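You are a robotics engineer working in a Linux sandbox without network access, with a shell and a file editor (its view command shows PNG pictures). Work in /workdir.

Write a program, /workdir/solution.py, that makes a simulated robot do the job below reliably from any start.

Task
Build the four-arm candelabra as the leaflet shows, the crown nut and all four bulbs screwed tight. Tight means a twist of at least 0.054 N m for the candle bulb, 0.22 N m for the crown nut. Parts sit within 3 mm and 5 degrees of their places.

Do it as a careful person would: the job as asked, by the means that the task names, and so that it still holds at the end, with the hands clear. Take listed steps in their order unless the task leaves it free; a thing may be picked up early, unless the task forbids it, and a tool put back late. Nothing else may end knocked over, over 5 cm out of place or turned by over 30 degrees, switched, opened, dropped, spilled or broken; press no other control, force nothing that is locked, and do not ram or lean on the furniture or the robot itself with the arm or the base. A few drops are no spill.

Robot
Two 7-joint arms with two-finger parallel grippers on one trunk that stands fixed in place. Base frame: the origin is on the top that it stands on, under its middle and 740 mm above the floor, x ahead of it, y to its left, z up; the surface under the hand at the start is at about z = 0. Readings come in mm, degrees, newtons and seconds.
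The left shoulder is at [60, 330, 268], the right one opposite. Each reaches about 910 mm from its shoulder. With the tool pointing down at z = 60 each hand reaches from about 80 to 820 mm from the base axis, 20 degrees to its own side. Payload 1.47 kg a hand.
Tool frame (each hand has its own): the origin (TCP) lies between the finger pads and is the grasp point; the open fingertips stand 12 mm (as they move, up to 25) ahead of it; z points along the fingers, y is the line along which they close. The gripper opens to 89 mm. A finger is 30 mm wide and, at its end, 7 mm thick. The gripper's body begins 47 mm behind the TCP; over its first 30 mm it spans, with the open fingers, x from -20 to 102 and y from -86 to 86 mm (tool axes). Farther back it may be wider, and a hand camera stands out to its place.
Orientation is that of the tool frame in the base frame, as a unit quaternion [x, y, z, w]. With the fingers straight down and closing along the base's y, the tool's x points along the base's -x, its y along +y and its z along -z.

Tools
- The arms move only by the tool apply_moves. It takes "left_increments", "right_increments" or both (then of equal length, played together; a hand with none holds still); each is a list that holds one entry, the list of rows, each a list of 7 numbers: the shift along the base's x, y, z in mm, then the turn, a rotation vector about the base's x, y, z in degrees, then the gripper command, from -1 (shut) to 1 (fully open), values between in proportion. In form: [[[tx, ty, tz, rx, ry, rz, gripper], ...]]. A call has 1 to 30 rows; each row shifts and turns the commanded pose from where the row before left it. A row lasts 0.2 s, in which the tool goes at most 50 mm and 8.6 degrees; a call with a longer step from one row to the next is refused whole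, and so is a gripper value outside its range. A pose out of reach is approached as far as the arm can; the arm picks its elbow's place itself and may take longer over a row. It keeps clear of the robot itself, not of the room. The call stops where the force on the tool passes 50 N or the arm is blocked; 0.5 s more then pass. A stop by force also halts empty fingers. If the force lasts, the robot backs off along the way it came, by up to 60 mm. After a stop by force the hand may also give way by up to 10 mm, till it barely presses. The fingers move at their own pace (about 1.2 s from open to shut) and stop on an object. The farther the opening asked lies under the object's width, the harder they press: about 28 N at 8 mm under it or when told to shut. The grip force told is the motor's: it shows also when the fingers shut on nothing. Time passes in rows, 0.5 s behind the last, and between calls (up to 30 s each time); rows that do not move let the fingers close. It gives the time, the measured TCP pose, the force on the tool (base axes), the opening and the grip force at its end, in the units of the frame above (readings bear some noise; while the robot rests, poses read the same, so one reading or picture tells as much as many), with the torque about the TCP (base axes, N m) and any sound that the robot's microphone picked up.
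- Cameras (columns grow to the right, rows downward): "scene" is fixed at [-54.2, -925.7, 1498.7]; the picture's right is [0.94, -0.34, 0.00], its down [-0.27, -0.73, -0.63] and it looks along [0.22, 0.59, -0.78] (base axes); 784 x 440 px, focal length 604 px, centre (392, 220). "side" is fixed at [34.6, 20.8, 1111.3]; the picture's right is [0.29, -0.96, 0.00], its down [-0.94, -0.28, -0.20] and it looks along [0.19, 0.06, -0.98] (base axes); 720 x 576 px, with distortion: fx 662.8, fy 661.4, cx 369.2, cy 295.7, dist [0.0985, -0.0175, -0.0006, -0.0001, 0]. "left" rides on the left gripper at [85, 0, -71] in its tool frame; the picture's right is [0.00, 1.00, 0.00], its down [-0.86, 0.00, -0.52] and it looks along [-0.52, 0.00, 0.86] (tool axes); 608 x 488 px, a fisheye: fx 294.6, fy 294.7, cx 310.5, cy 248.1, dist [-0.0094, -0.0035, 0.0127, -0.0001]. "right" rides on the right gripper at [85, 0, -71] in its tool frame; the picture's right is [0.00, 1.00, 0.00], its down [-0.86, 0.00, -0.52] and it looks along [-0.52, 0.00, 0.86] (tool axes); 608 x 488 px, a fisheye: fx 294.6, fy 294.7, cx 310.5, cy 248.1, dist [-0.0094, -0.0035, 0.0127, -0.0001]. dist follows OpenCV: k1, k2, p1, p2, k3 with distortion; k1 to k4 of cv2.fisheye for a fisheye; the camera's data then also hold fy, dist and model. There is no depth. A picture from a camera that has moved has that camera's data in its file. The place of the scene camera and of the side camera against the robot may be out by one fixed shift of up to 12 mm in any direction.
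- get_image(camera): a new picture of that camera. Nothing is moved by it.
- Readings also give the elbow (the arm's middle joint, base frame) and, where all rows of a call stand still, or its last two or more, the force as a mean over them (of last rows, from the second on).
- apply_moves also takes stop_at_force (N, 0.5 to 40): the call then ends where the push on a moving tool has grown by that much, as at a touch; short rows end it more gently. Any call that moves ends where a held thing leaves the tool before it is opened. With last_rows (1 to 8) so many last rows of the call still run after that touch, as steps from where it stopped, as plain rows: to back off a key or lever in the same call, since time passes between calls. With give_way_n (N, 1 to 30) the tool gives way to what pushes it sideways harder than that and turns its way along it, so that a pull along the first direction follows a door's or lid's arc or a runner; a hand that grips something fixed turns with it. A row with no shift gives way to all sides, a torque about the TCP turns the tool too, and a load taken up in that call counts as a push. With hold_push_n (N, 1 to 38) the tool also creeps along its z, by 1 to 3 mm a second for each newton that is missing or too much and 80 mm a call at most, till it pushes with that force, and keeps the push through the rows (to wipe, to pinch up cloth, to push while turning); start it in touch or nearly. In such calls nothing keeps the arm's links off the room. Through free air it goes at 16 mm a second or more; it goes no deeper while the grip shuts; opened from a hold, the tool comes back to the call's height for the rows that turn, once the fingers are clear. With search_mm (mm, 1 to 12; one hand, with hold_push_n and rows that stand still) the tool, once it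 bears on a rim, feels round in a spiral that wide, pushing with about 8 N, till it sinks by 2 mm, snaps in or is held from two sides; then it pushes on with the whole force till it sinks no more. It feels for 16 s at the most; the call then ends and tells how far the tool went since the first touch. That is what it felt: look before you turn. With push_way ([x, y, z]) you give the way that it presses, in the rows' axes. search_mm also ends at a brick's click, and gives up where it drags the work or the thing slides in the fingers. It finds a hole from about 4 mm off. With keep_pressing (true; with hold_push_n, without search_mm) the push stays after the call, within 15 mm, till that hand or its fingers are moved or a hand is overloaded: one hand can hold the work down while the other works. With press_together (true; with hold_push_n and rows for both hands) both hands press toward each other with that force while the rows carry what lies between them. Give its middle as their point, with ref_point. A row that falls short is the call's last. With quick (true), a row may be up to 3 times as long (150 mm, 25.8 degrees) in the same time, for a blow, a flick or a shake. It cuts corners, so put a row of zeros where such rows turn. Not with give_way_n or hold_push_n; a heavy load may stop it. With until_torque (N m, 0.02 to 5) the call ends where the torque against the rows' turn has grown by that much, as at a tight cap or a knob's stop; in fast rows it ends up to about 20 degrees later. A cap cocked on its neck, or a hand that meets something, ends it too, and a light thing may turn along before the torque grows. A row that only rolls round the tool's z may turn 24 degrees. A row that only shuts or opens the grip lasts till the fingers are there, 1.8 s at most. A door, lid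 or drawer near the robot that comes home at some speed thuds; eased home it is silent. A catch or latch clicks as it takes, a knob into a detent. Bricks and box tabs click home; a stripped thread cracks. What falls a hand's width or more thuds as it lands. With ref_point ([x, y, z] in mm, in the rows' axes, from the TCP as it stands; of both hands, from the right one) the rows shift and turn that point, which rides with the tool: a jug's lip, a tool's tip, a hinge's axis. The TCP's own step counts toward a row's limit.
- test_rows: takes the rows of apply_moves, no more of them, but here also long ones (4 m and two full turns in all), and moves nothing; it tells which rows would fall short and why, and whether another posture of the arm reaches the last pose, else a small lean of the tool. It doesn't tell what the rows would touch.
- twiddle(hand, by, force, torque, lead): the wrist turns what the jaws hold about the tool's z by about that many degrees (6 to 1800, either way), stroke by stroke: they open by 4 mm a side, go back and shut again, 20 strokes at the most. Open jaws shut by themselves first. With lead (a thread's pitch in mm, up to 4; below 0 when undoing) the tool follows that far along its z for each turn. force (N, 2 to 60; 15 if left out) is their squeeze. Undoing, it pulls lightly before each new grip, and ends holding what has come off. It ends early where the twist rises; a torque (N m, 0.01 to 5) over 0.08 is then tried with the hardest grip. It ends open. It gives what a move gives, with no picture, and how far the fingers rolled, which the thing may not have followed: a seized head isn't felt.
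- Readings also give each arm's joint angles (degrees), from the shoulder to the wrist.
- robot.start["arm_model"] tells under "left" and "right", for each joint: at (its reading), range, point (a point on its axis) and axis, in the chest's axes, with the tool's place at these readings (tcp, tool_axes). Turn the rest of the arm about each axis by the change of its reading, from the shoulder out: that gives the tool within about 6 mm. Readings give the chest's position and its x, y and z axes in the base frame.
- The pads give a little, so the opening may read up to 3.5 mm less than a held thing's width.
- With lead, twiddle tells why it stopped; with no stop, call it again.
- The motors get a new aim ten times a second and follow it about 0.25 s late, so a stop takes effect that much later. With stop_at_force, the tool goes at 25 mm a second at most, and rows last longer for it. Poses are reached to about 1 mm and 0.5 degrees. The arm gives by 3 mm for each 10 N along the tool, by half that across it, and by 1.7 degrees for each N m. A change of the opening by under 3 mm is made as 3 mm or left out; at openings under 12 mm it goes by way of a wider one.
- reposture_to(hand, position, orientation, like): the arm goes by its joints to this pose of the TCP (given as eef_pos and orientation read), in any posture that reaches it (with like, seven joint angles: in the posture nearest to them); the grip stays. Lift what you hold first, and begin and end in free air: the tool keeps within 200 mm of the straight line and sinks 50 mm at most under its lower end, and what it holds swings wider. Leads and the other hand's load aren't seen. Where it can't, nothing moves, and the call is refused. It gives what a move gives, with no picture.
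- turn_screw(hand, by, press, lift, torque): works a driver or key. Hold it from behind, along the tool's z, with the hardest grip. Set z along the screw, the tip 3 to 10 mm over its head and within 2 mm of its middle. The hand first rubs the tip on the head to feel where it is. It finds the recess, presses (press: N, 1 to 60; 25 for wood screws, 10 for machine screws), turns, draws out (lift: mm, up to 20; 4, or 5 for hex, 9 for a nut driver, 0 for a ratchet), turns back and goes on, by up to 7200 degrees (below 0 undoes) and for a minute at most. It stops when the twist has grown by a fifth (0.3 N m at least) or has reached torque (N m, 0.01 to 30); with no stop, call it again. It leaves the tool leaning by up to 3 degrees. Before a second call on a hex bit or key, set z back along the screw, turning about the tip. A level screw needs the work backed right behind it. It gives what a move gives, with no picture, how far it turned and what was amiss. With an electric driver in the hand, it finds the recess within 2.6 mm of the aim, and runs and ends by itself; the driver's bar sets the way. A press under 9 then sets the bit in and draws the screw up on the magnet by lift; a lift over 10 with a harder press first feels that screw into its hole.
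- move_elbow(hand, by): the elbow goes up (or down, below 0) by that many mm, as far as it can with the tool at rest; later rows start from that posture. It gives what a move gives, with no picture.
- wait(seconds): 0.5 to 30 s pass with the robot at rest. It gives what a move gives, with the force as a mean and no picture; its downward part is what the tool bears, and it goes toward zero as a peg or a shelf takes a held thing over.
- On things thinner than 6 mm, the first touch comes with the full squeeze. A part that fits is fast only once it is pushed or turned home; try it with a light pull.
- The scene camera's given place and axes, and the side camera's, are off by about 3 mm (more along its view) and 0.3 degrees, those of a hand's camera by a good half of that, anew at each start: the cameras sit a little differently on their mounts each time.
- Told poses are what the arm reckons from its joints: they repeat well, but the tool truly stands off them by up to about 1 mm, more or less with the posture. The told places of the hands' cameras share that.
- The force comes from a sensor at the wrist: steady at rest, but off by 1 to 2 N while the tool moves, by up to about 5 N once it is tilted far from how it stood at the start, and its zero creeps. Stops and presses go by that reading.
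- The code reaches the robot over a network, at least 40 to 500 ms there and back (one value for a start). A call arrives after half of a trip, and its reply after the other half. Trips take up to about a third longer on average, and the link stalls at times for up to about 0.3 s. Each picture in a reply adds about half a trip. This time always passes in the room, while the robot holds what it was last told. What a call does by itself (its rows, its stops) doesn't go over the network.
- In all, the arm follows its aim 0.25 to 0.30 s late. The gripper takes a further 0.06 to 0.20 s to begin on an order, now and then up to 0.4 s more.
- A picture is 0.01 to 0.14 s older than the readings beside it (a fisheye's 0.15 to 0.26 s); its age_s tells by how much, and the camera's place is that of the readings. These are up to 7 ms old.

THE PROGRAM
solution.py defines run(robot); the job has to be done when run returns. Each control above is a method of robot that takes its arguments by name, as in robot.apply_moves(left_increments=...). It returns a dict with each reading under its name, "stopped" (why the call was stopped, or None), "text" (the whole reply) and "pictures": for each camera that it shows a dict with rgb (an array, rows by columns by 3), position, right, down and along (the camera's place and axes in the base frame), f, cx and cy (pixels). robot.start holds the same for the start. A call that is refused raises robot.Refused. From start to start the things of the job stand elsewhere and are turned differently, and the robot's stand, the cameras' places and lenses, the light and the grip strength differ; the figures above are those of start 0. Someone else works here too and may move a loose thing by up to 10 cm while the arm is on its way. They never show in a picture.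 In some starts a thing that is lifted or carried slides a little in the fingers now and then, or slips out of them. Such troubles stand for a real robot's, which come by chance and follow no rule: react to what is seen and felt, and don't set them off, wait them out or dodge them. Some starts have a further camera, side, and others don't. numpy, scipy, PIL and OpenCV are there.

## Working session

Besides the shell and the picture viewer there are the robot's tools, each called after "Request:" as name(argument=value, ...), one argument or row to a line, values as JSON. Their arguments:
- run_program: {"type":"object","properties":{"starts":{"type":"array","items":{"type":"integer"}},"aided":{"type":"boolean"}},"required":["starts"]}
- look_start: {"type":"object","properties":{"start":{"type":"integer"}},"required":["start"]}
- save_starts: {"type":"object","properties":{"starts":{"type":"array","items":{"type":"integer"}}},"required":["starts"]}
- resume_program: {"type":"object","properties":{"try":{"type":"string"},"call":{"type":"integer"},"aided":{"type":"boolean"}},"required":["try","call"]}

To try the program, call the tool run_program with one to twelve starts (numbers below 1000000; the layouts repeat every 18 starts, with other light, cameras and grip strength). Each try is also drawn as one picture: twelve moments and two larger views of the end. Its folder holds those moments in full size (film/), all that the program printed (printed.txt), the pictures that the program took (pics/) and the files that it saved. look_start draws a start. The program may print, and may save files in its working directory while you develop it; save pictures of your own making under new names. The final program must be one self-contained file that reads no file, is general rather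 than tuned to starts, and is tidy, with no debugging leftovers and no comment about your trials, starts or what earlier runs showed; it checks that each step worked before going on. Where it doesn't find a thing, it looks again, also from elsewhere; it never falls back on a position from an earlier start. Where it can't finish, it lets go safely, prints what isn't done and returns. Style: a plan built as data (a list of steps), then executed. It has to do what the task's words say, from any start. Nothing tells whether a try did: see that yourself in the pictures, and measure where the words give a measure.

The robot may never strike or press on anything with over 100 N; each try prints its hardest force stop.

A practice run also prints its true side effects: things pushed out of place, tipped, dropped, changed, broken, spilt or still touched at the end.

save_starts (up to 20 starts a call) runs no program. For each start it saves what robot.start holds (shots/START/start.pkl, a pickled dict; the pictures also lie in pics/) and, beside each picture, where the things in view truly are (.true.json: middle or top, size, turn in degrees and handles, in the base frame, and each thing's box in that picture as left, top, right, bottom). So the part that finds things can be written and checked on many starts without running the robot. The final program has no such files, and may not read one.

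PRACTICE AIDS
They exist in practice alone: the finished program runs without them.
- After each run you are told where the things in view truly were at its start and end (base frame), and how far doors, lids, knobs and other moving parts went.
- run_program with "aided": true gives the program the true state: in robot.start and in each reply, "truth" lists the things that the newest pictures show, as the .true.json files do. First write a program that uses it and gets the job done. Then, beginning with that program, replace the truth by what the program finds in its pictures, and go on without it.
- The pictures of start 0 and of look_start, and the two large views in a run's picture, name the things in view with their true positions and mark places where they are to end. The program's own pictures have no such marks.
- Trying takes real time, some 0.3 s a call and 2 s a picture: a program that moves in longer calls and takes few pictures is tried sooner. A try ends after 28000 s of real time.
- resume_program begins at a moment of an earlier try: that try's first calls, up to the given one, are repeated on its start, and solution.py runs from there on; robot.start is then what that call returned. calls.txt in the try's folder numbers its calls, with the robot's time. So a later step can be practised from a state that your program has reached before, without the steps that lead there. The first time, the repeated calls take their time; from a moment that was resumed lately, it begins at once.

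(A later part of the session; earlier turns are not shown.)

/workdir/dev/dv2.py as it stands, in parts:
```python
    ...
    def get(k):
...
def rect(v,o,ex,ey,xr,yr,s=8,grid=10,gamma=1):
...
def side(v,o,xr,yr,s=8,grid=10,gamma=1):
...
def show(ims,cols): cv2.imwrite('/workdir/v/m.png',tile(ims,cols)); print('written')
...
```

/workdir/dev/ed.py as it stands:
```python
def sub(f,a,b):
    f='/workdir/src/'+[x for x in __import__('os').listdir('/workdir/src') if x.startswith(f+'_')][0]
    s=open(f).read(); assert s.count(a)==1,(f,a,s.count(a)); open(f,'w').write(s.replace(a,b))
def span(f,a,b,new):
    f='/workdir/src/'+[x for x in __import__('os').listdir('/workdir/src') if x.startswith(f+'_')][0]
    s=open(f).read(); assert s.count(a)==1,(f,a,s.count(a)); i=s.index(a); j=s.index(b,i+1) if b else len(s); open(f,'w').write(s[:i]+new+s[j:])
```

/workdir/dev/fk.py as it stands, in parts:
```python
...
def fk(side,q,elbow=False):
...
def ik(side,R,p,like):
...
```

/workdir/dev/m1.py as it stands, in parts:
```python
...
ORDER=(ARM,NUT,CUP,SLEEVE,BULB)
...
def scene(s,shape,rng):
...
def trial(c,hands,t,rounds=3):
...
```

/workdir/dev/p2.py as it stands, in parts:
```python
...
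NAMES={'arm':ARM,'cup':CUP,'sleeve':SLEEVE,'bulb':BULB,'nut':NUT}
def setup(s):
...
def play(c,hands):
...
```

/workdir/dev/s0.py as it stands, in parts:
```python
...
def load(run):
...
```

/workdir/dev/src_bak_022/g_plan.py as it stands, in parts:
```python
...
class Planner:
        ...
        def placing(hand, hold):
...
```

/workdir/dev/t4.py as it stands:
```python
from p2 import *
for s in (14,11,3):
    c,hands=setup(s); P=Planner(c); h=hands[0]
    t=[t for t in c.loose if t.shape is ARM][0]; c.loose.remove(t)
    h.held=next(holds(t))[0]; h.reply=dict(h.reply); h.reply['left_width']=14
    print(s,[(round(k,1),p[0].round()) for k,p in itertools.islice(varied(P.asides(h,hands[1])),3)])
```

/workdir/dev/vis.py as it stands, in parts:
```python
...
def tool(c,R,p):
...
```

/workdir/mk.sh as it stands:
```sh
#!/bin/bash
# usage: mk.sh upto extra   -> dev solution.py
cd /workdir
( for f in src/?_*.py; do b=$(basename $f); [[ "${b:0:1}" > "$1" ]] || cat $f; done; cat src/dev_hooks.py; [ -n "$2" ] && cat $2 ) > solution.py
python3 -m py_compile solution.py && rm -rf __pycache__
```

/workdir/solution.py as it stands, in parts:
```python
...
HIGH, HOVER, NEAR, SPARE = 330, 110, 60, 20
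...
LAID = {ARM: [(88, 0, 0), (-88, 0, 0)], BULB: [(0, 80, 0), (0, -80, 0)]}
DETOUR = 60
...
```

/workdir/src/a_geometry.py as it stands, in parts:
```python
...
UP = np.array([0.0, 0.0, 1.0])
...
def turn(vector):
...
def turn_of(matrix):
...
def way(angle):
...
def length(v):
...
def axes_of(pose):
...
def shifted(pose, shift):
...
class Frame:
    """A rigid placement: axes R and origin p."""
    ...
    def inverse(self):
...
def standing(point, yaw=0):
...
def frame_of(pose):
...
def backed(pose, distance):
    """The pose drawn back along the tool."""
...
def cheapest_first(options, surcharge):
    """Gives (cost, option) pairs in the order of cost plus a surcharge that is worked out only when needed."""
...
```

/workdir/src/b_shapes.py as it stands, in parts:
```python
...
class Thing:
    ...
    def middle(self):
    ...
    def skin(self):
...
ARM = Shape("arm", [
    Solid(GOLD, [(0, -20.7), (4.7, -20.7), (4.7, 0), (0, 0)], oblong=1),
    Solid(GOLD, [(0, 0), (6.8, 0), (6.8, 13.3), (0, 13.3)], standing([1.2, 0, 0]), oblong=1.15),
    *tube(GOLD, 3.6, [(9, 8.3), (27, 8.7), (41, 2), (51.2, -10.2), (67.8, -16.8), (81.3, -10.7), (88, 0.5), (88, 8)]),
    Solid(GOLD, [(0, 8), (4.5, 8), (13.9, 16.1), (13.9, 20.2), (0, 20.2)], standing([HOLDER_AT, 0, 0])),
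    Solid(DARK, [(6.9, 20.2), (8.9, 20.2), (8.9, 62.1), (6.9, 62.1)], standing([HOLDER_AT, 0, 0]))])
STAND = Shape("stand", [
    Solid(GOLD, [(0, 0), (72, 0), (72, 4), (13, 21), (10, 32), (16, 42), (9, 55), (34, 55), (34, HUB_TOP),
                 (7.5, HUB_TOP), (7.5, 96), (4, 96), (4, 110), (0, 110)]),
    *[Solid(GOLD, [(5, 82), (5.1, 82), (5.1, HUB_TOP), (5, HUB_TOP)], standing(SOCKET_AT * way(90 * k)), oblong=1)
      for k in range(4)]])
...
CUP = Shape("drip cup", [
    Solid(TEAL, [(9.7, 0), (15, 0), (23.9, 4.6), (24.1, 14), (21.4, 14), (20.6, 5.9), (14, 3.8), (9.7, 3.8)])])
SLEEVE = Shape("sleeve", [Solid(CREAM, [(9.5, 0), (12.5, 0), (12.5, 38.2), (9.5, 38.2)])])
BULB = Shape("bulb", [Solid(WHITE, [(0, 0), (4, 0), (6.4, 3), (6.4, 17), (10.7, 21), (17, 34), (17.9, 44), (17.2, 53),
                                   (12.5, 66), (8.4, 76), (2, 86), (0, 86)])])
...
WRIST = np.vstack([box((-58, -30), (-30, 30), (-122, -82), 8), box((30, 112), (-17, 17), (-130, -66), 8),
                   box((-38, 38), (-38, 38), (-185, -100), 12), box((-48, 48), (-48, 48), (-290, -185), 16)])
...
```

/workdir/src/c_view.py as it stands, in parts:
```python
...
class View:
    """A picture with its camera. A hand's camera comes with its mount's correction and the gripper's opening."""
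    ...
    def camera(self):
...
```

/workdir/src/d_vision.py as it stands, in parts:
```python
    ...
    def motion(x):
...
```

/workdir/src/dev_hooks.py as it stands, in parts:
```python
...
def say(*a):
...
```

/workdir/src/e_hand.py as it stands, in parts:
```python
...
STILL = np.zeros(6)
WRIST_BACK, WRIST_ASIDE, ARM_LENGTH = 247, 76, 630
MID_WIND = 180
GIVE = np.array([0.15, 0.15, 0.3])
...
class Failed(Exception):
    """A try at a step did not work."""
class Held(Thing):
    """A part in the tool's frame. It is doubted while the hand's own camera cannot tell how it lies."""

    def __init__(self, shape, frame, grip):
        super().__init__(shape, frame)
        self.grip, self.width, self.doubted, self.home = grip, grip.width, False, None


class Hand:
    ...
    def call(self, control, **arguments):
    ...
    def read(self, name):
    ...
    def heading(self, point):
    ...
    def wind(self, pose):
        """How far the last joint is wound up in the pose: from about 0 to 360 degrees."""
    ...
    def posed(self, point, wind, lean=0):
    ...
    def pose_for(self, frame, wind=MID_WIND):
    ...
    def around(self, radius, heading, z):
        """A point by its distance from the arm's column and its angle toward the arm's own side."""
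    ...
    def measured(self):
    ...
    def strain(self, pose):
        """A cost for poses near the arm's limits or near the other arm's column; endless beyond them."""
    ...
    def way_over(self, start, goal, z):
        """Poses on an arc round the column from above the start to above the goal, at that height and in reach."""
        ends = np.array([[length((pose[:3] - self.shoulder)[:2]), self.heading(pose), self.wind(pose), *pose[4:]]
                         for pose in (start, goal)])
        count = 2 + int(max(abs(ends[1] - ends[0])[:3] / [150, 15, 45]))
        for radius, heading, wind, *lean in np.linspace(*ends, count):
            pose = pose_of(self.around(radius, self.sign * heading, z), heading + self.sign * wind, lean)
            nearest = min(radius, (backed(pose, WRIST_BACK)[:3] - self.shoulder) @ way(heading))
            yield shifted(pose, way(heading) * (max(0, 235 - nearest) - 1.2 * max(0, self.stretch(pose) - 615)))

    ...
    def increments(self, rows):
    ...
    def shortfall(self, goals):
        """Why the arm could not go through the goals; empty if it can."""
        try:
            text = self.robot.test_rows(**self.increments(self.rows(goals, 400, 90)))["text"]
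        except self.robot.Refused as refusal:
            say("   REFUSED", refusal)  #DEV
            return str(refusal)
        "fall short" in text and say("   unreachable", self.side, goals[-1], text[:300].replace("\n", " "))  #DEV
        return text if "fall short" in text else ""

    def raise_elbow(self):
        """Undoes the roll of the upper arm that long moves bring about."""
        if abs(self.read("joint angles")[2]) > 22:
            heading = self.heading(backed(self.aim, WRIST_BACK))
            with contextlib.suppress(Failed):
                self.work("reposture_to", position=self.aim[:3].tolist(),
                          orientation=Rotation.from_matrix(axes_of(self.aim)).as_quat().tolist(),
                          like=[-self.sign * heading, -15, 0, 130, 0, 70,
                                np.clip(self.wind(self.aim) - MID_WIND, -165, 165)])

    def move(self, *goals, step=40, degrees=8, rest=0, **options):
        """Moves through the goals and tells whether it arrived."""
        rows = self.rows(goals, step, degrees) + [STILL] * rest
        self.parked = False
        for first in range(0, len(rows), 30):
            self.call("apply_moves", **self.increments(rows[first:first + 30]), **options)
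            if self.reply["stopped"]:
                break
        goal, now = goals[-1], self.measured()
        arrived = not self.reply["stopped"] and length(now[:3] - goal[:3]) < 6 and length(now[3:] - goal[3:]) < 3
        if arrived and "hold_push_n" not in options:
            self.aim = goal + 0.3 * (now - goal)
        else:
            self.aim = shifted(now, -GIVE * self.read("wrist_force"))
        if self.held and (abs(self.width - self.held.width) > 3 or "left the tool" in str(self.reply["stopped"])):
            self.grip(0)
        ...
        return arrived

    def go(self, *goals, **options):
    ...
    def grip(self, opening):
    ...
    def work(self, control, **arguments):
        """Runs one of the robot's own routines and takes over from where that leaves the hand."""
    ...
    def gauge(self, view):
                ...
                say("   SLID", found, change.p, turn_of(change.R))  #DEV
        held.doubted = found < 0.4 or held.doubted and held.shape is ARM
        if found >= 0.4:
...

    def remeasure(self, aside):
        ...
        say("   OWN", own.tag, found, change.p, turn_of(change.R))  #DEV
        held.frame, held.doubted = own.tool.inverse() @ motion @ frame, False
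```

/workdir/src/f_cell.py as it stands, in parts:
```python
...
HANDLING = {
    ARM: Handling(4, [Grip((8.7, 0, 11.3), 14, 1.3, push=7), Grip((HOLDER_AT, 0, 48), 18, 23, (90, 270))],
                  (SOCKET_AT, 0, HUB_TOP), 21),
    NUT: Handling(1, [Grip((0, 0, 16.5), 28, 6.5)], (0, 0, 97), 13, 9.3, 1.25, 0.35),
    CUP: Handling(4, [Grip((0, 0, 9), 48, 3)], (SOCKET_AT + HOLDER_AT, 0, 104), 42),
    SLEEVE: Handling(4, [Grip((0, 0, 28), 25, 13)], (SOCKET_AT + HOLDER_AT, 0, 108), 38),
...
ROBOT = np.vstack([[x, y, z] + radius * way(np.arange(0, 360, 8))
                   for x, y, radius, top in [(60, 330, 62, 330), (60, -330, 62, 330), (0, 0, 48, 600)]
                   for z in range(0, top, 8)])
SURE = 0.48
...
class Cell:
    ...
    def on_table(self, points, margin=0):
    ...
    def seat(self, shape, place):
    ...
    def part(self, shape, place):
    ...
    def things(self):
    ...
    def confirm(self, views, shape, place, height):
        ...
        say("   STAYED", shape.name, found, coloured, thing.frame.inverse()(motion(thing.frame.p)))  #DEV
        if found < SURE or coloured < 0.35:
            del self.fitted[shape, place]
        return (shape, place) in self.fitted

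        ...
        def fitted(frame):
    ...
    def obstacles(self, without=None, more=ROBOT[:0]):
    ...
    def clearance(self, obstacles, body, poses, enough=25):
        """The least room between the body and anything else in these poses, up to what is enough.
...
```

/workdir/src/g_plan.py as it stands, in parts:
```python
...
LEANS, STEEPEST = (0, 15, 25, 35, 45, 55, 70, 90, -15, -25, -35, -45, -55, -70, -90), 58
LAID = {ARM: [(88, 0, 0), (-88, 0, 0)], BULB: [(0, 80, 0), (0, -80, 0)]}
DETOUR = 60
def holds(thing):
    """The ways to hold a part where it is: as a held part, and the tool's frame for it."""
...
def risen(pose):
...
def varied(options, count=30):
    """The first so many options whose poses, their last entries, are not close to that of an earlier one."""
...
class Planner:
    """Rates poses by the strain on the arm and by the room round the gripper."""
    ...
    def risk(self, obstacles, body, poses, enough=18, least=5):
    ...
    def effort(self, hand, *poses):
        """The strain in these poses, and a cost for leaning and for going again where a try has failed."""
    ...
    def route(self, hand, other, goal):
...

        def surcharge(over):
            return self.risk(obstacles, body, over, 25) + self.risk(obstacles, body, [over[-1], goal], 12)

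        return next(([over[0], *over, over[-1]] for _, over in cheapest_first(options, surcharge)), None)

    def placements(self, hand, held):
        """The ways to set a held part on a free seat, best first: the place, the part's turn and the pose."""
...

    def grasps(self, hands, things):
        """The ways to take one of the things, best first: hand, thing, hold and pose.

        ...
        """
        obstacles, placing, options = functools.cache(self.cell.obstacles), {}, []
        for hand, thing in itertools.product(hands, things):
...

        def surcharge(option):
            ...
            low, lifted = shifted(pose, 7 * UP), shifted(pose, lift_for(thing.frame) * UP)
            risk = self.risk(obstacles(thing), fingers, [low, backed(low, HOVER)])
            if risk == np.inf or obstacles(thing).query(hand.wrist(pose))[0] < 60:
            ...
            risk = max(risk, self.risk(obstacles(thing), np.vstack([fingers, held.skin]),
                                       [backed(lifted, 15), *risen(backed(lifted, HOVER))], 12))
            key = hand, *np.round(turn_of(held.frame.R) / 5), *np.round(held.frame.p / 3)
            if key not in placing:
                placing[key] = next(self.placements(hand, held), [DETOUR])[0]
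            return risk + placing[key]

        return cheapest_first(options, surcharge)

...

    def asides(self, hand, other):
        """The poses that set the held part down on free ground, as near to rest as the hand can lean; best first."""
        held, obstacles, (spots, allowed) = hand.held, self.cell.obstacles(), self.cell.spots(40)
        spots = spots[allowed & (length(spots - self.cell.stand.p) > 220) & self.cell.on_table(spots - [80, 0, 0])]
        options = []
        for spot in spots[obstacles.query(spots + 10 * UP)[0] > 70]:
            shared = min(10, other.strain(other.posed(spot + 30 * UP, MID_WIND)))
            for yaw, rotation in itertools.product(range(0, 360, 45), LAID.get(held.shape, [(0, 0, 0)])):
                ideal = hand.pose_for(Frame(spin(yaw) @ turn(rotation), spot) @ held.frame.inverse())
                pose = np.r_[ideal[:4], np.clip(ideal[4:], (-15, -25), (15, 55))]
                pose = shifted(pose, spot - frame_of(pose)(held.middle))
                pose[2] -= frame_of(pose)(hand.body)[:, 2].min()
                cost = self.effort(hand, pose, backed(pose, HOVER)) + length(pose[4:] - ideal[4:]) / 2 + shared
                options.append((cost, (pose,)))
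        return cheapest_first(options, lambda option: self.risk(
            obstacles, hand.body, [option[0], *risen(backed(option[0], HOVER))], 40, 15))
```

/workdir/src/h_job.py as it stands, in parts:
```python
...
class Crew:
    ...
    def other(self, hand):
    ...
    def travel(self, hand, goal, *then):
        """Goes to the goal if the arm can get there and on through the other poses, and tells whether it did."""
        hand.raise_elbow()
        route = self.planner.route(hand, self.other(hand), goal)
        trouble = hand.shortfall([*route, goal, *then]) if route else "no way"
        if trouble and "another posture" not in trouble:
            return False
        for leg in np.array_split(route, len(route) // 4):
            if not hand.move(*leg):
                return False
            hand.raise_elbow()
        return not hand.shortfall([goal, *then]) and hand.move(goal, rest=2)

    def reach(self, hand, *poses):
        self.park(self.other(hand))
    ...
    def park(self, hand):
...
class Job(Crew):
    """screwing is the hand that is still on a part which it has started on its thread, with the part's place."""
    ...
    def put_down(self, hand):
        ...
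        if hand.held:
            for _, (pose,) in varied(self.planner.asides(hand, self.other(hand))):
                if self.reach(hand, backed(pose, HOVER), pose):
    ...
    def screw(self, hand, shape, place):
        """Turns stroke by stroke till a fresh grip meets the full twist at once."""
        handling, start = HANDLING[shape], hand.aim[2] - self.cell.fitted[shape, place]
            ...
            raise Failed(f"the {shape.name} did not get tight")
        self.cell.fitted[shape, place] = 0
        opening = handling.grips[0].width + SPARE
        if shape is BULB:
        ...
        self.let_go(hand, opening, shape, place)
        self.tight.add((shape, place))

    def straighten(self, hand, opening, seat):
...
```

```bash
cd /workdir; n=$(grep -n "TOUCH \[ 0.7  0.  20.4\]" runs/028_start14/log.txt | head -1 | cut -d: -f1); sed -n "$((n-17)),$((n-1))p" runs/028_start14/log.txt | sed 's/F \[[^]]*\] Mz [-0-9.]* //' | sed "s/{'position.*'like'/like/; s/{'hardest[^}]*}//" | cut -c1-200; grep -h "blocked" runs/028_start14/log.txt | cut -c150-420 | head -5; cat dev/fk.py
```

```text
   . 398.4 r apply [ 300.  -110.1  329.9   -0.1   14.9    0. ] w 0.0 j [  85  -50  -34  136  -18   75 -119]  
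   . 399.3 r apply [ 300.  -110.3  329.9   -0.2   14.9    0. ] w 0.0 j [  85  -50  -34  136  -18   75 -119]  
   . 401.0 r repos [ 299.9 -109.9  330.    -0.1   14.9   -0.1] w 0.0 j [  47  -39   -9  137    6   72 -142] like: [np.float64(33.0451653348828), -15, 0, 130, 0, 70, np.float64(-137.43083530108626)]} 
   . 402.4 r apply [ 299.8 -110.1  330.2   -0.1   14.9   -0.1] w 0.0 j [  47  -39   -9  137    6   72 -142]  
   # pic 44
   # pic 45
   ASIDE 44 0.81 [ 0.4 -0.   0.5] [-0.  -2.3 -0. ]
   OWN 45 0.31 [0.5 0.  0.7] [-0.1 -2.4  0. ]
   . 406.3 r apply [ 323.  -234.7  330.2  -25.     0.     0.4] w 0.0 j [  34  -40  -10  134   -6   86 -128]  
   . 407.7 r apply [ 322.9 -234.4  330.1  -25.     0.     0.4] w 0.0 j [  34  -40  -10  134   -6   86 -128]  
   . 408.6 l repos [299.9  30.5 270.1   0.1 -45.    0.3] w 14.0 j [  64  -41  -24  157   31   34 -161] like: [np.float64(27.54696570714717), -15, 0, 130, 0, 70, np.float64(-128.69056783277665)]} 
   . 414.7 l apply [550.9 140.8 270.  155.6 -22.3  -7.3] w 14.0 j [-96 -35 108  90  10  81 -12]  
   . 420.5 l apply [719.  439.4 270.  311.6   0.2 -15.3] w 14.0 j [-159  -53  107   61   66   93   96]  
   . 422.2 l apply [718.6 438.7 199.5 311.5  -0.2 -15.3] w 14.0 j [-155  -57  108   71   68   86   91]  
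   . 427.5 l apply [737.6 417.6  92.7 311.5   0.  -14.9] w 14.0 j [-154  -66  114   73   74   77   90] {'stop_at_force': 6} 
   . 428.8 l apply [737.8 416.8  90.6 311.5   0.  -14.9] w 14.0 j [-154  -66  114   73   74   76   90]  
   . 431.0 l apply [738.2 417.5  85.4 311.5  -0.  -15. ] w 14.0 j [-154  -66  114   73   75   76   89] {'stop_at_force': 2.5} {'stopped': "stopped in row 8 (left hand): the force on the tool changed b
topped in row 27 (right hand): the arm was blocked (forearm on something outside); the commanded pose is now the measured one', 'the right forearm leant on 
import pickle,numpy as np,cv2
S=pickle.load(open('/workdir/shots/0/start.pkl','rb'))
def fk(side,q,elbow=False):
    m=S['arm_model'][side]; R=np.eye(3); p=np.zeros(3)
    for k in range(7):
        a=np.array(m['axis'][k]); c=np.array(m['point'][k]); r=cv2.Rodrigues(np.radians(q[k]-m['at'][k])*a)[0]
        p=p+R@(c-r@c); R=R@r
    return R@np.array(m['tool_axes']).T, R@np.array(m['tcp'])+p+S['chest position']
from scipy.spatial.transform import Rotation
def ik(side,R,p,like):
    q=np.array(like,float); rng=np.array(S['arm_model'][side]['range'])
    def err(q):
        r,t=fk(side,q); return np.r_[(t-p)/5,Rotation.from_matrix(r@R.T).as_rotvec(degrees=True)]
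    for it in range(40):
        e=err(q); J=np.stack([(err(q+d)-e)/.01 for d in .01*np.eye(7)],1)
        Ji=J.T@np.linalg.inv(J@J.T+1e-4*np.eye(6)); d=-Ji@e+0.5*(np.eye(7)-Ji@J)@(like-q)
        q=np.clip(q+d*min(1,20/abs(d).max()),rng[:,0],rng[:,1])
        if abs(d).max()<.05: break
    return q,np.linalg.norm(err(q))
```

View /workdir/shots/14/pics/000_scene.png

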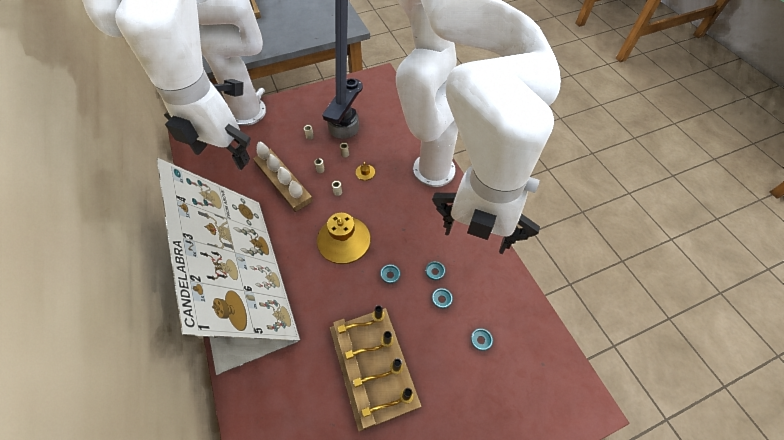

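```bash
cd /workdir/dev; cat > t5.py <<'E'
from p2 import *
from fk import fk,ik
c,hands=setup(0); rng=np.random.default_rng(0); dev=[]; sag=[]; j3=[]; bad=0; jump=[]
def like(h,pose): return np.array([-h.sign*h.heading(backed(pose,WRIST_BACK)),-15,0,130,0,70,np.clip(h.wind(pose)-MID_WIND,-165,165)])
for k in range(60):
    h=hands[k%2]; ends=[]
    while len(ends)<2:
        p=h.posed(h.around(rng.uniform(200,700),rng.uniform(-70,60),rng.uniform(150,300)),rng.uniform(10,350),rng.choice([0,0,0,15,25,45,-45,55]))
        if h.strain(p)<6: ends.append(p)
    z=rng.uniform(max(ends[0][2],ends[1][2]),330)
    route=list(h.way_over(*ends,z)); Q=[ik(h.side,axes_of(p),p[:3],like(h,p)) for p in route]
    for a,b,(qa,ea),(qb,eb) in zip(route,route[1:],Q,Q[1:]):
        if max(ea,eb)>1: bad+=1; continue
        R,t=fk(h.side,(qa+qb)/2); d=t-(a[:3]+b[:3])/2; dev.append(length(d)); sag.append(-d[2]); j3.append(abs(qb[2])); jump.append(abs(qb-qa).max())
for n,x in (('dev',dev),('sag',sag),('j3',j3),('jump',jump)): print(n,np.percentile(x,[50,90,98,100]))
print(bad,len(dev))
E
python3 t5.py; python3 -c "
import pickle;print(pickle.load(open('/workdir/shots/0/start.pkl','rb'))['arm_model']['left']['range'])"
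```

```text
dev [ 3.75  8.02 16.59 59.63]
sag [ 0.02  3.4   9.28 44.68]
j3 [ 1.18  7.16 16.48 36.79]
jump [ 30.85  47.55  73.93 103.09]
0 259
[[-175.0, 175.0], [-116.0, 118.0], [-175.0, 175.0], [-3.0, 181.0], [-175.0, 175.0], [-95.0, 178.0], [-175.0, 175.0]]
```

```bash
cd /workdir/dev; python3 - <<'E'
from ed import *
span('e',"    def raise_elbow(self):","        if self.held and (abs(self.width",'''    def hop(self, goal):
        """Moves a short way by the joints, so that the elbow ends straight up; under rows it drifts round."""
        like = [-self.sign * self.heading(backed(goal, WRIST_BACK)), -15, 0, 130, 0, 70,
                float(np.clip(self.wind(goal) - MID_WIND, -165, 165))]
        try:
            self.call("reposture_to", hand=self.side, position=goal[:3].tolist(), like=like,
                      orientation=Rotation.from_matrix(axes_of(goal)).as_quat().tolist())
        except Failed:
            say("   HOP REFUSED", goal)  #DEV
            return self.move(goal)
        return self.arrived(goal)

    def move(self, *goals, step=40, degrees=8, rest=0, **options):
        """Moves through the goals and tells whether it arrived."""
        rows = self.rows(goals, step, degrees) + [STILL] * rest
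        for first in range(0, len(rows), 30):
            self.call("apply_moves", **self.increments(rows[first:first + 30]), **options)
            if self.reply["stopped"]:
                break
        return self.arrived(goals[-1], "hold_push_n" in options)

    def arrived(self, goal, pressed=False):
        """Takes stock after a move: where the hand is, and whether it still holds its part."""
        now, self.parked = self.measured(), False
        arrived = not self.reply["stopped"] and length(now[:3] - goal[:3]) < 6 and length(now[3:] - goal[3:]) < 3
        if arrived and not pressed:
            self.aim = goal + 0.3 * (now - goal)
        else:
            self.aim = shifted(now, -GIVE * self.read("wrist_force"))
''')
sub('e',"count = 2 + int(max(abs(ends[1] - ends[0])[:3] / [150, 15, 45]))","count = 2 + int(max(abs(ends[1] - ends[0]) / [130, 17, 60, 17, 17]))")
sub('e','''    """A part in the tool's frame. It is doubted while the hand's own camera cannot tell how it lies."""
''','''    """A part in the tool's frame. It is doubted once the hand's own camera finds less of its contour than is due."""
''')
sub('e',"self.grip, self.width, self.doubted, self.home = grip, grip.width, False, None","self.grip, self.width, self.doubted, self.due, self.home = grip, grip.width, False, 0.4, None")
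sub('e',"held.doubted = found < 0.4 or","held.doubted = found < held.due or")
sub('e',"held.frame, held.doubted = own.tool.inverse() @ motion @ frame, False","held.frame, held.doubted, held.due = own.tool.inverse() @ motion @ frame, False, min(0.4, found / 2)")
span('h',"        hand.raise_elbow()\n        route =","    def reach(",'''        route = self.planner.route(hand, self.other(hand), goal)
        trouble = hand.shortfall([*route, goal, *then]) if route else "no way"
        if trouble and "another posture" not in trouble:
            return False
        if length(route[0] - hand.aim) > 5 and not hand.move(route[0]):
            return False
        if not all(map(hand.hop, route[int(abs(hand.read("joint angles")[2]) < 15):])):
            return False
        return not hand.shortfall([goal, *then]) and hand.move(goal, rest=2)

''')
sub('g',"self.risk(obstacles, body, over, 25) +","self.risk(obstacles, body, over, 30, 10) +")
sub('g',"return next(([over[0], *over, over[-1]] for _, over","return next((over for _, over")
sub('g',"LAID = {ARM: [(88, 0, 0), (-88, 0, 0)], BULB: [(0, 80, 0), (0, -80, 0)]}",
"LAID = {ARM: [(86, 0, 0), (-86, 0, 0)], BULB: [(0, 74, 0), (0, -74, 0)], SLEEVE: [(0, 0, 0), (0, 90, 0), (0, -90, 0)]}")
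sub('g','''            key = hand, *np.round(turn_of(held.frame.R) / 5), *np.round(held.frame.p / 3)
            if key not in placing:
                placing[key] = next(self.placements(hand, held), [DETOUR])[0]
            return risk + placing[key]
''','''            return risk + self.placing(hand, held, known)
''')
sub('g',"obstacles, placing, options = functools","obstacles, known, options = functools")
sub('g','''    def grasps(self, hands, things):''','''    def placing(self, hand, held, known):
        """The cost of the best placement, or that of a detour; known keeps the answers."""
        key = hand, *np.round(turn_of(held.frame.R) / 5), *np.round(held.frame.p / 3)
        if key not in known:
            known[key] = next(self.placements(hand, held), [DETOUR])[0]
        return known[key]

    def grasps(self, hands, things):''')
span('g',"    def asides(self, hand, other):",None,'''    def asides(self, hand, other):
        """The poses that set the held part down on free ground, best first.

        It is to end as near to rest as the hand can lean, and so that it can be taken from there straight to a seat.
        """
        held, obstacles, (spots, allowed) = hand.held, self.cell.obstacles(), self.cell.spots(45)
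        spots = spots[allowed & (spots[..., 0] > 140) & (length(spots - self.cell.stand.p) > 220)]
        spots, known, options = spots[obstacles.query(spots + 10 * UP)[0] > 65], {}, []
        for rotation in LAID.get(held.shape, [(0, 0, 0)]):
            rest = Thing(held.shape, Frame(turn(rotation), [0, 0, 0]))
            rest.frame.p -= [*rest.middle[:2], rest.skin[:, 2].min()]
            takes = [(taker, tool) for (hold, tool), taker in itertools.product(holds(rest), (hand, other))
                     if tool(WRIST)[:, 2].min() > 5 and self.placing(taker, hold, known) < DETOUR][:32]
            for spot, yaw in itertools.product(spots, range(0, 360, 45)):
                ideal = hand.pose_for(standing(spot, yaw) @ rest.frame @ held.frame.inverse())
                pose = np.r_[ideal[:4], np.clip(ideal[4:], (-15, -25), (15, 55))]
                cost = self.effort(hand, pose, backed(pose, HOVER)) + length(pose[4:] - ideal[4:]) / 2
                if cost < np.inf:
                    pose = shifted(pose, spot - frame_of(pose)(held.middle))
                    pose[2] -= frame_of(pose)(hand.body)[:, 2].min()
                    options.append((cost, (standing(spot, yaw), takes, pose)))

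        def surcharge(option):
            place, takes, pose = option
            poses = [(taker, taker.pose_for(place @ tool)) for taker, tool in takes]
            retaking = min([DETOUR] + [self.effort(taker, again, backed(again, HOVER)) for taker, again in poses
                                       if self.cell.clearance(obstacles, WRIST, [backed(again, HOVER)], 10) > 9])
            return retaking + self.risk(obstacles, hand.body, [pose, *risen(backed(pose, HOVER))], 40, 10)

        return cheapest_first(options, surcharge)
''')
sub('h',"for _, (pose,) in varied(self.planner.asides(","for _, (*_, pose) in varied(self.planner.asides(")
E
python3 t4.py; (python3 m1.py sleeve 24; python3 m1.py bulb 24) > /tmp/a.txt 2>&1 & python3 m1.py arm 36; wait; cat /tmp/a.txt
```

```text
arm {'dD': 10, 'ddd': 2, 'N': 18, 'D': 6} 300s
Still running in the background as job /tmp/bash_jobs.1000/b472e8fa9cc7 (pid 7443).Traceback (most recent call last):
  File "/workdir/dev/t4.py", line 6, in <module>
    print(s,[(round(k,1),p[0].round()) for k,p in itertools.islice(varied(P.asides(h,hands[1])),3)])
                         ^^^^^^^^^^
AttributeError: 'Frame' object has no attribute 'round'
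```

```bash
cd /workdir; cat /tmp/a.txt; for n in arm "drip cup" sleeve bulb; do grep -h "STAYED $n" runs/028*/log.txt | sed 's/.*STAYED [a-z ]*//; s/[][]/ /g' | python3 -c "
import sys,numpy as np
a=np.array([[float(x) for x in l.split()] for l in sys.stdin]); print('$n',len(a),a.min(0),a.max(0))"; done
```

```text
sleeve {'dD': 8, 'N': 12, 'D': 4} 436s
arm 31 [ 0.1   0.15  0.3  -0.9  -1.3 ] [0.76 0.73 2.7  1.   0.3 ]
drip cup 24 [ 0.64  0.49  0.4  -0.3  -0.5 ] [0.77 0.84 1.7  0.5  0.5 ]
sleeve 24 [ 0.76  0.77  0.   -0.8   0.1 ] [0.91 0.91 1.3  0.7  1.3 ]
bulb 24 [ 0.81  0.4  -0.2  -2.1  -0.3 ] [0.91 0.95 1.3  0.2  1.1 ]
```

```bash
cd /workdir/dev; python3 - <<'E'
from ed import *
span('h','''        """Turns stroke by stroke till a fresh''',"        self.cell.fitted[shape, place] = 0\n        opening",'''        """Turns stroke by stroke till a fresh grip meets the full twist at once, or three grips running meet it."""
        handling, bottom, met = HANDLING[shape], hand.aim[2] - self.cell.fitted[shape, place], 0
        for effort in [1] * 6 + [0.85] * 3:
            hand.work("twiddle", by=1080, lead=handling.pitch, torque=effort * handling.twist)
            self.cell.fitted[shape, place] = hand.aim[2] - bottom
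            say("   TWIDDLED", hand.aim[2] - bottom, hand.reply["stopped"], hand.reply.get("fingers rolled"))  #DEV
            met = met + 1 if "torque asked for" in str(hand.reply["stopped"]) else 0
            if met == 3 or met and abs(hand.reply["fingers rolled"]) < 30:
                break
            if hand.aim[2] < bottom:
                hand.go(shifted(hand.aim, (bottom + 1.5 - hand.aim[2]) * UP))
        else:
            raise Failed(f"the {shape.name} did not get tight")
''')
sub('h','''        self.tight.add((shape, place))
''','''        if self.cell.fitted[shape, place] > 4:
            raise Failed(f"the {shape.name} has stopped high on its thread")
        self.tight.add((shape, place))
''')
sub('f',"9.3, 1.25, 0.35)","9.3, 1.25, 0.32)")
sub('f','''        if found < SURE or coloured < 0.35:
            del''','''        self.fitted[shape, place] += (motion(thing.frame.p) - thing.frame.p)[2] * bool(HANDLING[shape].pitch)
        if found < SURE or coloured < 0.35:
            del''')
E
cat /tmp/a.txt; grep -B12 -A6 "STAYED arm 0.1 " ../runs/028*/log.txt | grep -v "  \. \|# pic" | cut -c1-200
cat > m3.py <<'E'
import m1,sys,collections
from m1 import *
import dv2
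shape=NAMES[sys.argv[1]]; rng=np.random.default_rng(1); res=collections.Counter()
old=Planner.risk
for k in range(36):
    c,hands,t=scene(k%18,shape,rng); r=''
    for spare,least in ((20,5),(12,5),(12,2.5),(8,2.01)):
        dv2.SPARE=spare; Planner.risk=lambda s,o,b,p,enough=18,least_=None,**k: old(s,o,b,p,enough,least)
        P=Planner(c); P.placing=lambda *a:0
        r+='y' if next(P.grasps(hands,[t]),None) else 'n'
    res[r]+=1
print(shape.name,dict(res))
E
(python3 m3.py sleeve; python3 m3.py bulb) > /tmp/b.txt 2>&1 & python3 m3.py arm; wait; cat /tmp/b.txt
```

```text
sleeve {'dD': 8, 'N': 12, 'D': 4} 436s
../runs/028_start14/log.txt-   TRACK 0.75 [ 0.1 -0.7  0. ] -0.09
../runs/028_start14/log.txt:   STAYED arm 0.1 0.15 [ 2.7  1.  -0.1]
../runs/028_start14/log.txt-   TRACES arm [160   3   1   1   0]
../runs/028_start14/log.txt-   LOCATE arm 0.65 [710.6 447.5  63.7] 9.68 20.56
../runs/028_start14/log.txt-SURVEY [('leaflet', array([560. ,   0. , 134.7]), -45), ('arm rack', array([654., 381.,  23.]), -48), ('bulb rack', array([269., -67.,  14.]), 153), ('stand', array([378.5,
../runs/028_start14/log.txt-STEP set in arm 4 6
../runs/028_start14/log.txt-TAKE arm left [710.6 447.5  63.7] [734.6 418.5  78.  310.3   4.7 -23.5] 34.36
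arm {'yyyy': 18, 'nnny': 1, 'nnnn': 13, 'nyyy': 2, 'nnyy': 2}
sleeve {'yyyy': 21, 'nyyy': 1, 'nnnn': 9, 'nnny': 3, 'nnyy': 2}
bulb {'nnnn': 16, 'nnyy': 1, 'yyyy': 16, 'nnny': 3}
```

```bash
cd /workdir/dev; python3 - <<'E'
from ed import *
sub('g',"risk = self.risk(obstacles(thing), fingers, [low, backed(low, HOVER)])","risk = self.risk(obstacles(thing), fingers, [low, backed(low, HOVER)], least=3)")
sub('g',"*risen(backed(lifted, HOVER))], 12))","*risen(backed(lifted, HOVER))], 12, 3))")
E
cat > m4.py <<'E'
from m1 import *
rng=np.random.default_rng(int(sys.argv[1])); res=collections.Counter()
def free(c,t,gap=8):
    ob=cKDTree(np.vstack([ROBOT]+[x.skin for x in c.things() if x is not t and not(t.shape is STAND and x.shape is STAND)]))
    return ob.query(t.skin)[0].min()>gap and c.on_table(t.skin).all() and all(abs(f.frame.inverse()(t.middle)[:2]/(f.shape.skin.max(0)[:2]+5)).max()>1 for f in c.furniture.values())
for k in range(int(sys.argv[3])):
    s=int(rng.integers(18)); c,hands=setup(s)
    if sys.argv[2]=='stand':
        p0=c.stand.p.copy()
        for _ in range(100):
            c.stand=standing(p0+rng.uniform(60,100)*way(rng.uniform(0,360)),c.stand.yaw)
            if free(c,Thing(STAND,c.stand)): break
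        else: continue
        ok,txt=play(c,hands); res[ok]+=1
        if not ok: print(s,p0,c.stand.p,txt,flush=True)
    else:
        shape=(CUP,SLEEVE)[k%2]
        for sh in ORDER[:ORDER.index(shape)]:
            for p in range(HANDLING[sh].count): c.fitted[sh,p]=0
        c.loose=[t for t in c.loose if ORDER.index(t.shape)>=ORDER.index(shape)]
        t=min([t for t in c.loose if t.shape is shape],key=lambda t:length(t.middle-c.stand.p)); p0=t.frame.p.copy()
        for _ in range(100):
            t.frame=standing(p0+rng.uniform(60,100)*way(rng.uniform(0,360)))
            if free(c,t) and length(t.frame.p-c.stand.p)>80: break
        near=c.obstacles(t).query(t.skin)[0].min(); m=t.middle
        for h in hands: h.parked=True
        r,info=trial(c,hands,t); res[shape.name,r]+=1
        if r!='D': print(s,shape.name,r,m.round(),round(near),round(length((m-c.stand.p)[:2])),flush=True)
print(dict(res))
E
cat /tmp/a.txt; timeout 560 python3 m4.py 1 stand 24 > /tmp/a.txt 2>&1 & timeout 560 python3 m4.py 2 part 80; wait; cat /tmp/a.txt
```

```text
sleeve {'dD': 8, 'N': 12, 'D': 4} 436s
bulb {'N': 14, 'D': 7, 'dD': 3} 174s
8 [343.  72.   0.] [305.9  162.65   0.  ] aL2 aL2 aL2 aL2 N1.9 dL-15 dL-25 dL-15 dL-25 sL0 sR0 sR0 SLEEVE_DETOUR bR0 bR0 bL0 bL15_NOSCREW
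1 [334. -14.   0.] [246.44 -35.4    0.  ] aL2 aL2 aR2 aL2 N1.9 dL-0 dL-0 dL-15 dL-25 sL0 sR-15 sR0 sR-15 bR0 bR0 bR0 bR0_NOSCREW
0 [327.  80.   0.] [344.5    8.93   0.  ] aL2 aL2 aL2 aL2 N1.9 dL0 dL-0 dL-25 dL-25 sR-25 sR0 sR-0 SLEEVE_NOGRASP bR0 bR0 bR0 bR0
5 [309.   9.   0.] [238.09  15.62   0.  ] aL2 aL2 aL2 aL2 N1.9 dL15 dL-15 dL-15 dL-25 sR0 sR-0 sR-15 sR-15 bR0 bR0 bR0 bR0_NOSCREW
11 [358. 116.   0.] [279.49 136.51   0.  ] aL2 aL2 aL2 aL2 N1.9 dL0 dL-15 dL-25 DRIP CUP_NOGRASP sL0 sL0 sR0 sL15 bL0 bL0 bR0 bL15_NOSCREW
```

```bash
cd /workdir; for f in runs/0[12]*/printed.txt; do g=$(grep -h "not where\|slipped\|not seen\|did not stay" $f | sort | uniq -c | head -3 | tr '\n' ';'); [ -n "$g" ] && echo "${f:5:12} $g"; done | cut -c1-200 | tail -20; grep "CALIB\|STEP.* [1-9]$\|^SURVEY" runs/028_start17/log.txt | sed "s/.*('stand', array(\([^)]*\)).*/stand \1/" | cut -c1-200; grep -n "STEP set in arm 1" -A8 runs/028_start17/log.txt | cut -c1-100 | head -3; grep "TRACK" runs/028_start17/log.txt | head -3
```

```text
022_start10/       1 set on drip cup 1: the drip cup slipped out of the fingers;
025_start8/p       1 set on sleeve 1: the sleeve is not where it was;
027_start0/p       1 F the drip cup is not where it was;
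027_start13/       1 F the drip cup is not where it was;
027_start5/p       1 F the drip cup is not where it was;
028_start14/       1 set in arm 4: the arm is not where it was;
CALIBRATED right 5 0.11 [-3.1  1.9  2.4 -0.   0.7  0. ] [312.3  20.7   0.1] -14.34
CALIBRATED left 5 0.11 [-1.1 -1.3  0.6 -0.1 -0.1  0. ] [313.4  21.3   0.1] -21.11
stand [313.4,  21.7,  55. ]
CALIBRATED right 5 0.73 [-2.2  1.6  3.7 -0.1 -0.2 -0.1] [378.7   2.4  -1. ] 14.28
CALIBRATED left 5 0.81 [-1.4 -1.5  0.5 -0.2  0.  -0. ] [378.3   2.1  -1.3] 14.26
stand [378.3,   2.1,  53.7]
193:STEP set in arm 1 0
194-TAKE arm left [426.1 190.5  55.1] [465.  193.5  61.7 184.4  -0.    1.9] 24.48
195-   . 417.0 l apply [340.2  49.1 229.  129.1  -0.    0.1] F [0. 0. 0.] Mz 0.02 w 33.5 j [ 31 -14 
   TRACK 0.79 [0.2 0.1 0. ] -0.12
   TRACK 0.85 [-0.1 -0.2  0. ] -0.0
   TRACK 0.81 [0. 0. 0.] 0.24
```

```bash
cat > /tmp/x6.py <<'E'
def run(robot):
    job = Job(robot); L, R = job.hands
    job.cell.stand = standing([900, 0, 0])
    for hand in (L, R):
        other = job.other(hand)
        job.park(other)
        for kind, centre, ang in (('own', hand.shoulder, -40 * hand.sign), ('own', hand.shoulder, -70 * hand.sign), ('rival', other.shoulder, 40 * hand.sign), ('rival', other.shoulder, 10 * hand.sign), ('mast', np.zeros(3), 20 * hand.sign), ('mast', np.zeros(3), -20 * hand.sign)):
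            for z in (30, 175):
                out = []
                for wind in (45, 112, 180, 248, 315):
                    at = lambda r: hand.posed(centre * [1, 1, 0] + r * way(ang) + z * UP, wind)
                    best = None
                    for r in range(240, 89, -15):
                        via = list(hand.way_over(hand.aim, at(260), 250))
                        t = hand.robot.test_rows(**hand.increments(hand.rows([*via, at(260), at(r)], 400, 90)))['text']
                        if 'fall short' in t: break
                        best = r
                    out.append(best)
                print(hand.side, kind, ang, z, out, t[:150].replace('\n', ' ') if z == 175 else '')
        job.park(hand)
E
cd /workdir; ./mk.sh z /tmp/x6.py
```

```text
(no output)
```

Request:
run_program(
  starts=[1],
)

```text
start 1: the program ran to its end; ended at 318 s after 957 calls; force stops 0; side effects: none; picture: runs/029_start1/film.png
truly, at the start (base frame, mm): candelabra stand middle [334.0, -14.0, 55.0], turned -31.0 degrees; candelabra arm middle [417.0, 390.0, 54.0], turned 163.0 degrees; enamel drip cup middle [150.0, 274.0, 7.0], turned -103.0 degrees; candle sleeve middle [281.0, -159.0, 19.0], turned -70.0 degrees; candelabra arm middle [399.0, 333.0, 54.0], turned 163.0 degrees; enamel drip cup middle [248.0, 369.0, 7.0], turned -80.0 degrees; candle sleeve middle [200.0, -222.0, 19.0], turned -103.0 degrees; candelabra arm middle [382.0, 275.0, 54.0], turned 163.0 degrees; enamel drip cup middle [164.0, 140.0, 7.0], turned -113.0 degrees; candle sleeve middle [242.0, -283.0, 19.0], turned -82.0 degrees; candelabra arm middle [365.0, 218.0, 54.0], turned 163.0 degrees; enamel drip cup middle [239.0, 184.0, 7.0], turned -84.0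 degrees; candle sleeve middle [344.0, -341.0, 19.0], turned -72.0 degrees; candle bulb middle [441.0, -206.0, 51.0], turned 80.0 degrees; candle bulb middle [431.0, -265.0, 51.0], turned 80.0 degrees; candle bulb middle [420.0, -325.0, 51.0], turned 80.0 degrees
truly, at the end (base frame, mm): candelabra stand middle [334.0, -14.0, 55.0], turned -31.0 degrees; candelabra arm middle [417.0, 390.0, 54.0], turned 163.0 degrees; enamel drip cup middle [150.0, 274.0, 7.0], turned -103.0 degrees; candle sleeve middle [281.0, -159.0, 19.0], turned -70.0 degrees; candelabra arm middle [399.0, 333.0, 54.0], turned 163.0 degrees; enamel drip cup middle [248.0, 369.0, 7.0], turned -80.0 degrees; candle sleeve middle [200.0, -222.0, 19.0], turned -103.0 degrees; candelabra arm middle [382.0, 275.0, 54.0], turned 163.0 degrees; enamel drip cup middle [164.0, 140.0, 7.0], turned -113.0 degrees; candle sleeve middle [242.0, -283.0, 19.0], turned -82.0 degrees; candelabra arm middle [365.0, 218.0, 54.0], turned 163.0 degrees; enamel drip cup middle [239.0, 184.0, 7.0], turned -84.0 degrees; candle sleeve middle [344.0, -341.0, 19.0], turned -72.0 degrees; candle bulb middle [441.0, -206.0, 51.0], turned 80.0 degrees; candle bulb middle [431.0, -265.0, 51.0], turned 80.0 degrees; candle bulb middle [420.0, -325.0, 51.0], turned 80.0 degrees
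left own -40 30 [180, 180, 180, 195, 210] 
left own -40 175 [135, 135, 135, 150, 135] left hand would fall short: row 8 (row 8: the arm would meet the robot's body; short by 12.0 mm and 0.0 degrees; no clear posture reaches the last pos
left own -70 30 [180, 180, 195, 195, 210] 
left own -70 175 [135, 135, 135, 150, 135] left hand would fall short: row 8 (row 8: the arm would meet the robot's body; short by 12.0 mm and 0.0 degrees; no clear posture reaches the last pos
left rival 40 30 [180, 180, 180, 180, 180] 
left rival 40 175 [195, None, 225, 195, 195] left hand would fall short: row 8 (row 8: the arm would meet the other arm; short by 10.0 mm and 1.0 degrees; no clear posture reaches the last pose f
left rival 10 30 [150, 180, 180, 165, 165] 
left rival 10 175 [210, 165, 180, 165, 195] left hand would fall short: row 8 (row 8: the arm would meet the other arm; short by 4.0 mm and 0.0 degrees; no clear posture reaches the last pose fr
left mast 20 30 [105, 120, 120, 90, 90] 
left mast 20 175 [90, 90, 90, 90, 90] every row is in reach
left mast -20 30 [120, 105, 105, 90, 120] 
left mast -20 175 [90, 90, 90, 90, 90] every row is in reach
right own 40 30 [180, 180, 195, 210, 210] 
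right own 40 175 [135, 135, 135, 150, 135] right hand would fall short: row 8 (row 8: the arm would meet the robot's body; short by 12.0 mm and 0.0 degrees; no clear posture reaches the last po
right own 70 30 [180, 195, 195, 210, 210] 
right own 70 175 [135, 135, 135, 150, 135] right hand would fall short: row 10 (row 10: the arm would meet the robot's body; short by 12.0 mm and 0.0 degrees; no clear posture reaches the last 
right rival -40 30 [180, 180, 180, 180, 180] 
right rival -40 175 [195, None, 225, 195, 195] right hand would fall short: row 10 (row 10: the arm would meet the other arm; short by 9.0 mm and 1.0 degrees; no clear posture reaches the last pose
right rival -10 30 [150, 165, 165, 150, 150] 
right rival -10 175 [210, 165, 180, 165, 180] right hand would fall short: row 10 (row 10: the arm would meet the other arm; short by 18.0 mm and 2.0 degrees; no clear posture reaches the last pos
right mast -20 30 [105, 120, 120, 90, 90] 
right mast -20 175 [90, 90, 90, 90, 90] every row is in reach
right mast 20 30 [120, 105, 105, 90, 120] 
right mast 20 175 [90, 90, 90, 90, 90] every row is in reach
```

```bash
cd /workdir/dev; cat > t6.py <<'E'
from dv2 import *
ims=[]
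for s in (0,14,5,9):
    st=pickle.load(open(f'/workdir/shots/{s}/start.pkl','rb')); v=View(st['pictures']['scene'])
    ims.append(side(v,[0,0,0],(-120,120),(-40,520),s=1.2,grid=40)); print(s,v.camera.p)
show(ims,4)
E
python3 t6.py
```

```text
0 [ -54.2 -925.7 1498.7]
14 [814.7 486.  918.1]
5 [403.4 774.7 731.7]
9 [ 498.5 1062.3  873.7]
written
```

View /workdir/v/m.png

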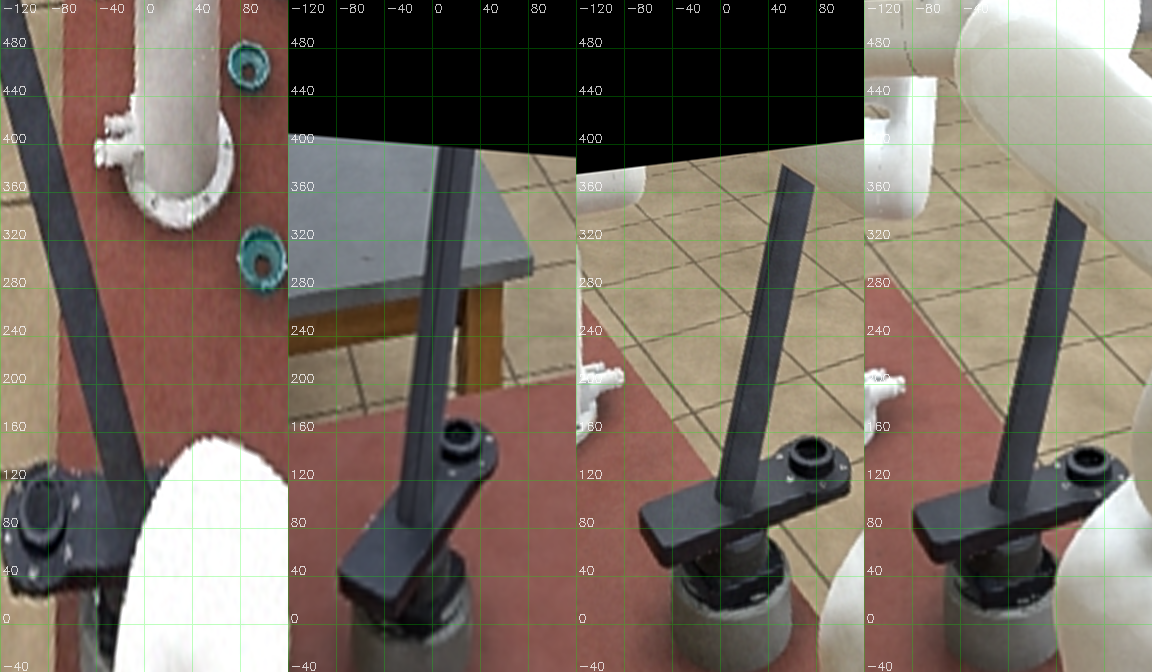

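```bash
cd /workdir/dev; cat > t6.py <<'E'
from dv2 import *
ims=[]
for s in range(18):
    st=pickle.load(open(f'/workdir/shots/{s}/start.pkl','rb'))
    if 'side' in st['pictures'] and len(ims)<1:
        v=View(st['pictures']['side']); print(s,v.camera.p); ims.append(rect(v,[0,0,90],[1,0,0],[0,1,0],(-160,160),(-120,120),s=1.6,grid=40))
for s in (0,9):
    v=View(pickle.load(open(f'/workdir/shots/{s}/start.pkl','rb'))['pictures']['scene']); ims.append(rect(v,[0,0,0],[1,0,0],[0,0,1],(-160,160),(-20,220),s=1.6,grid=40))
show(ims,3)
E
python3 t6.py
```

```text
0 [  34.6   20.8 1111.3]
written
```

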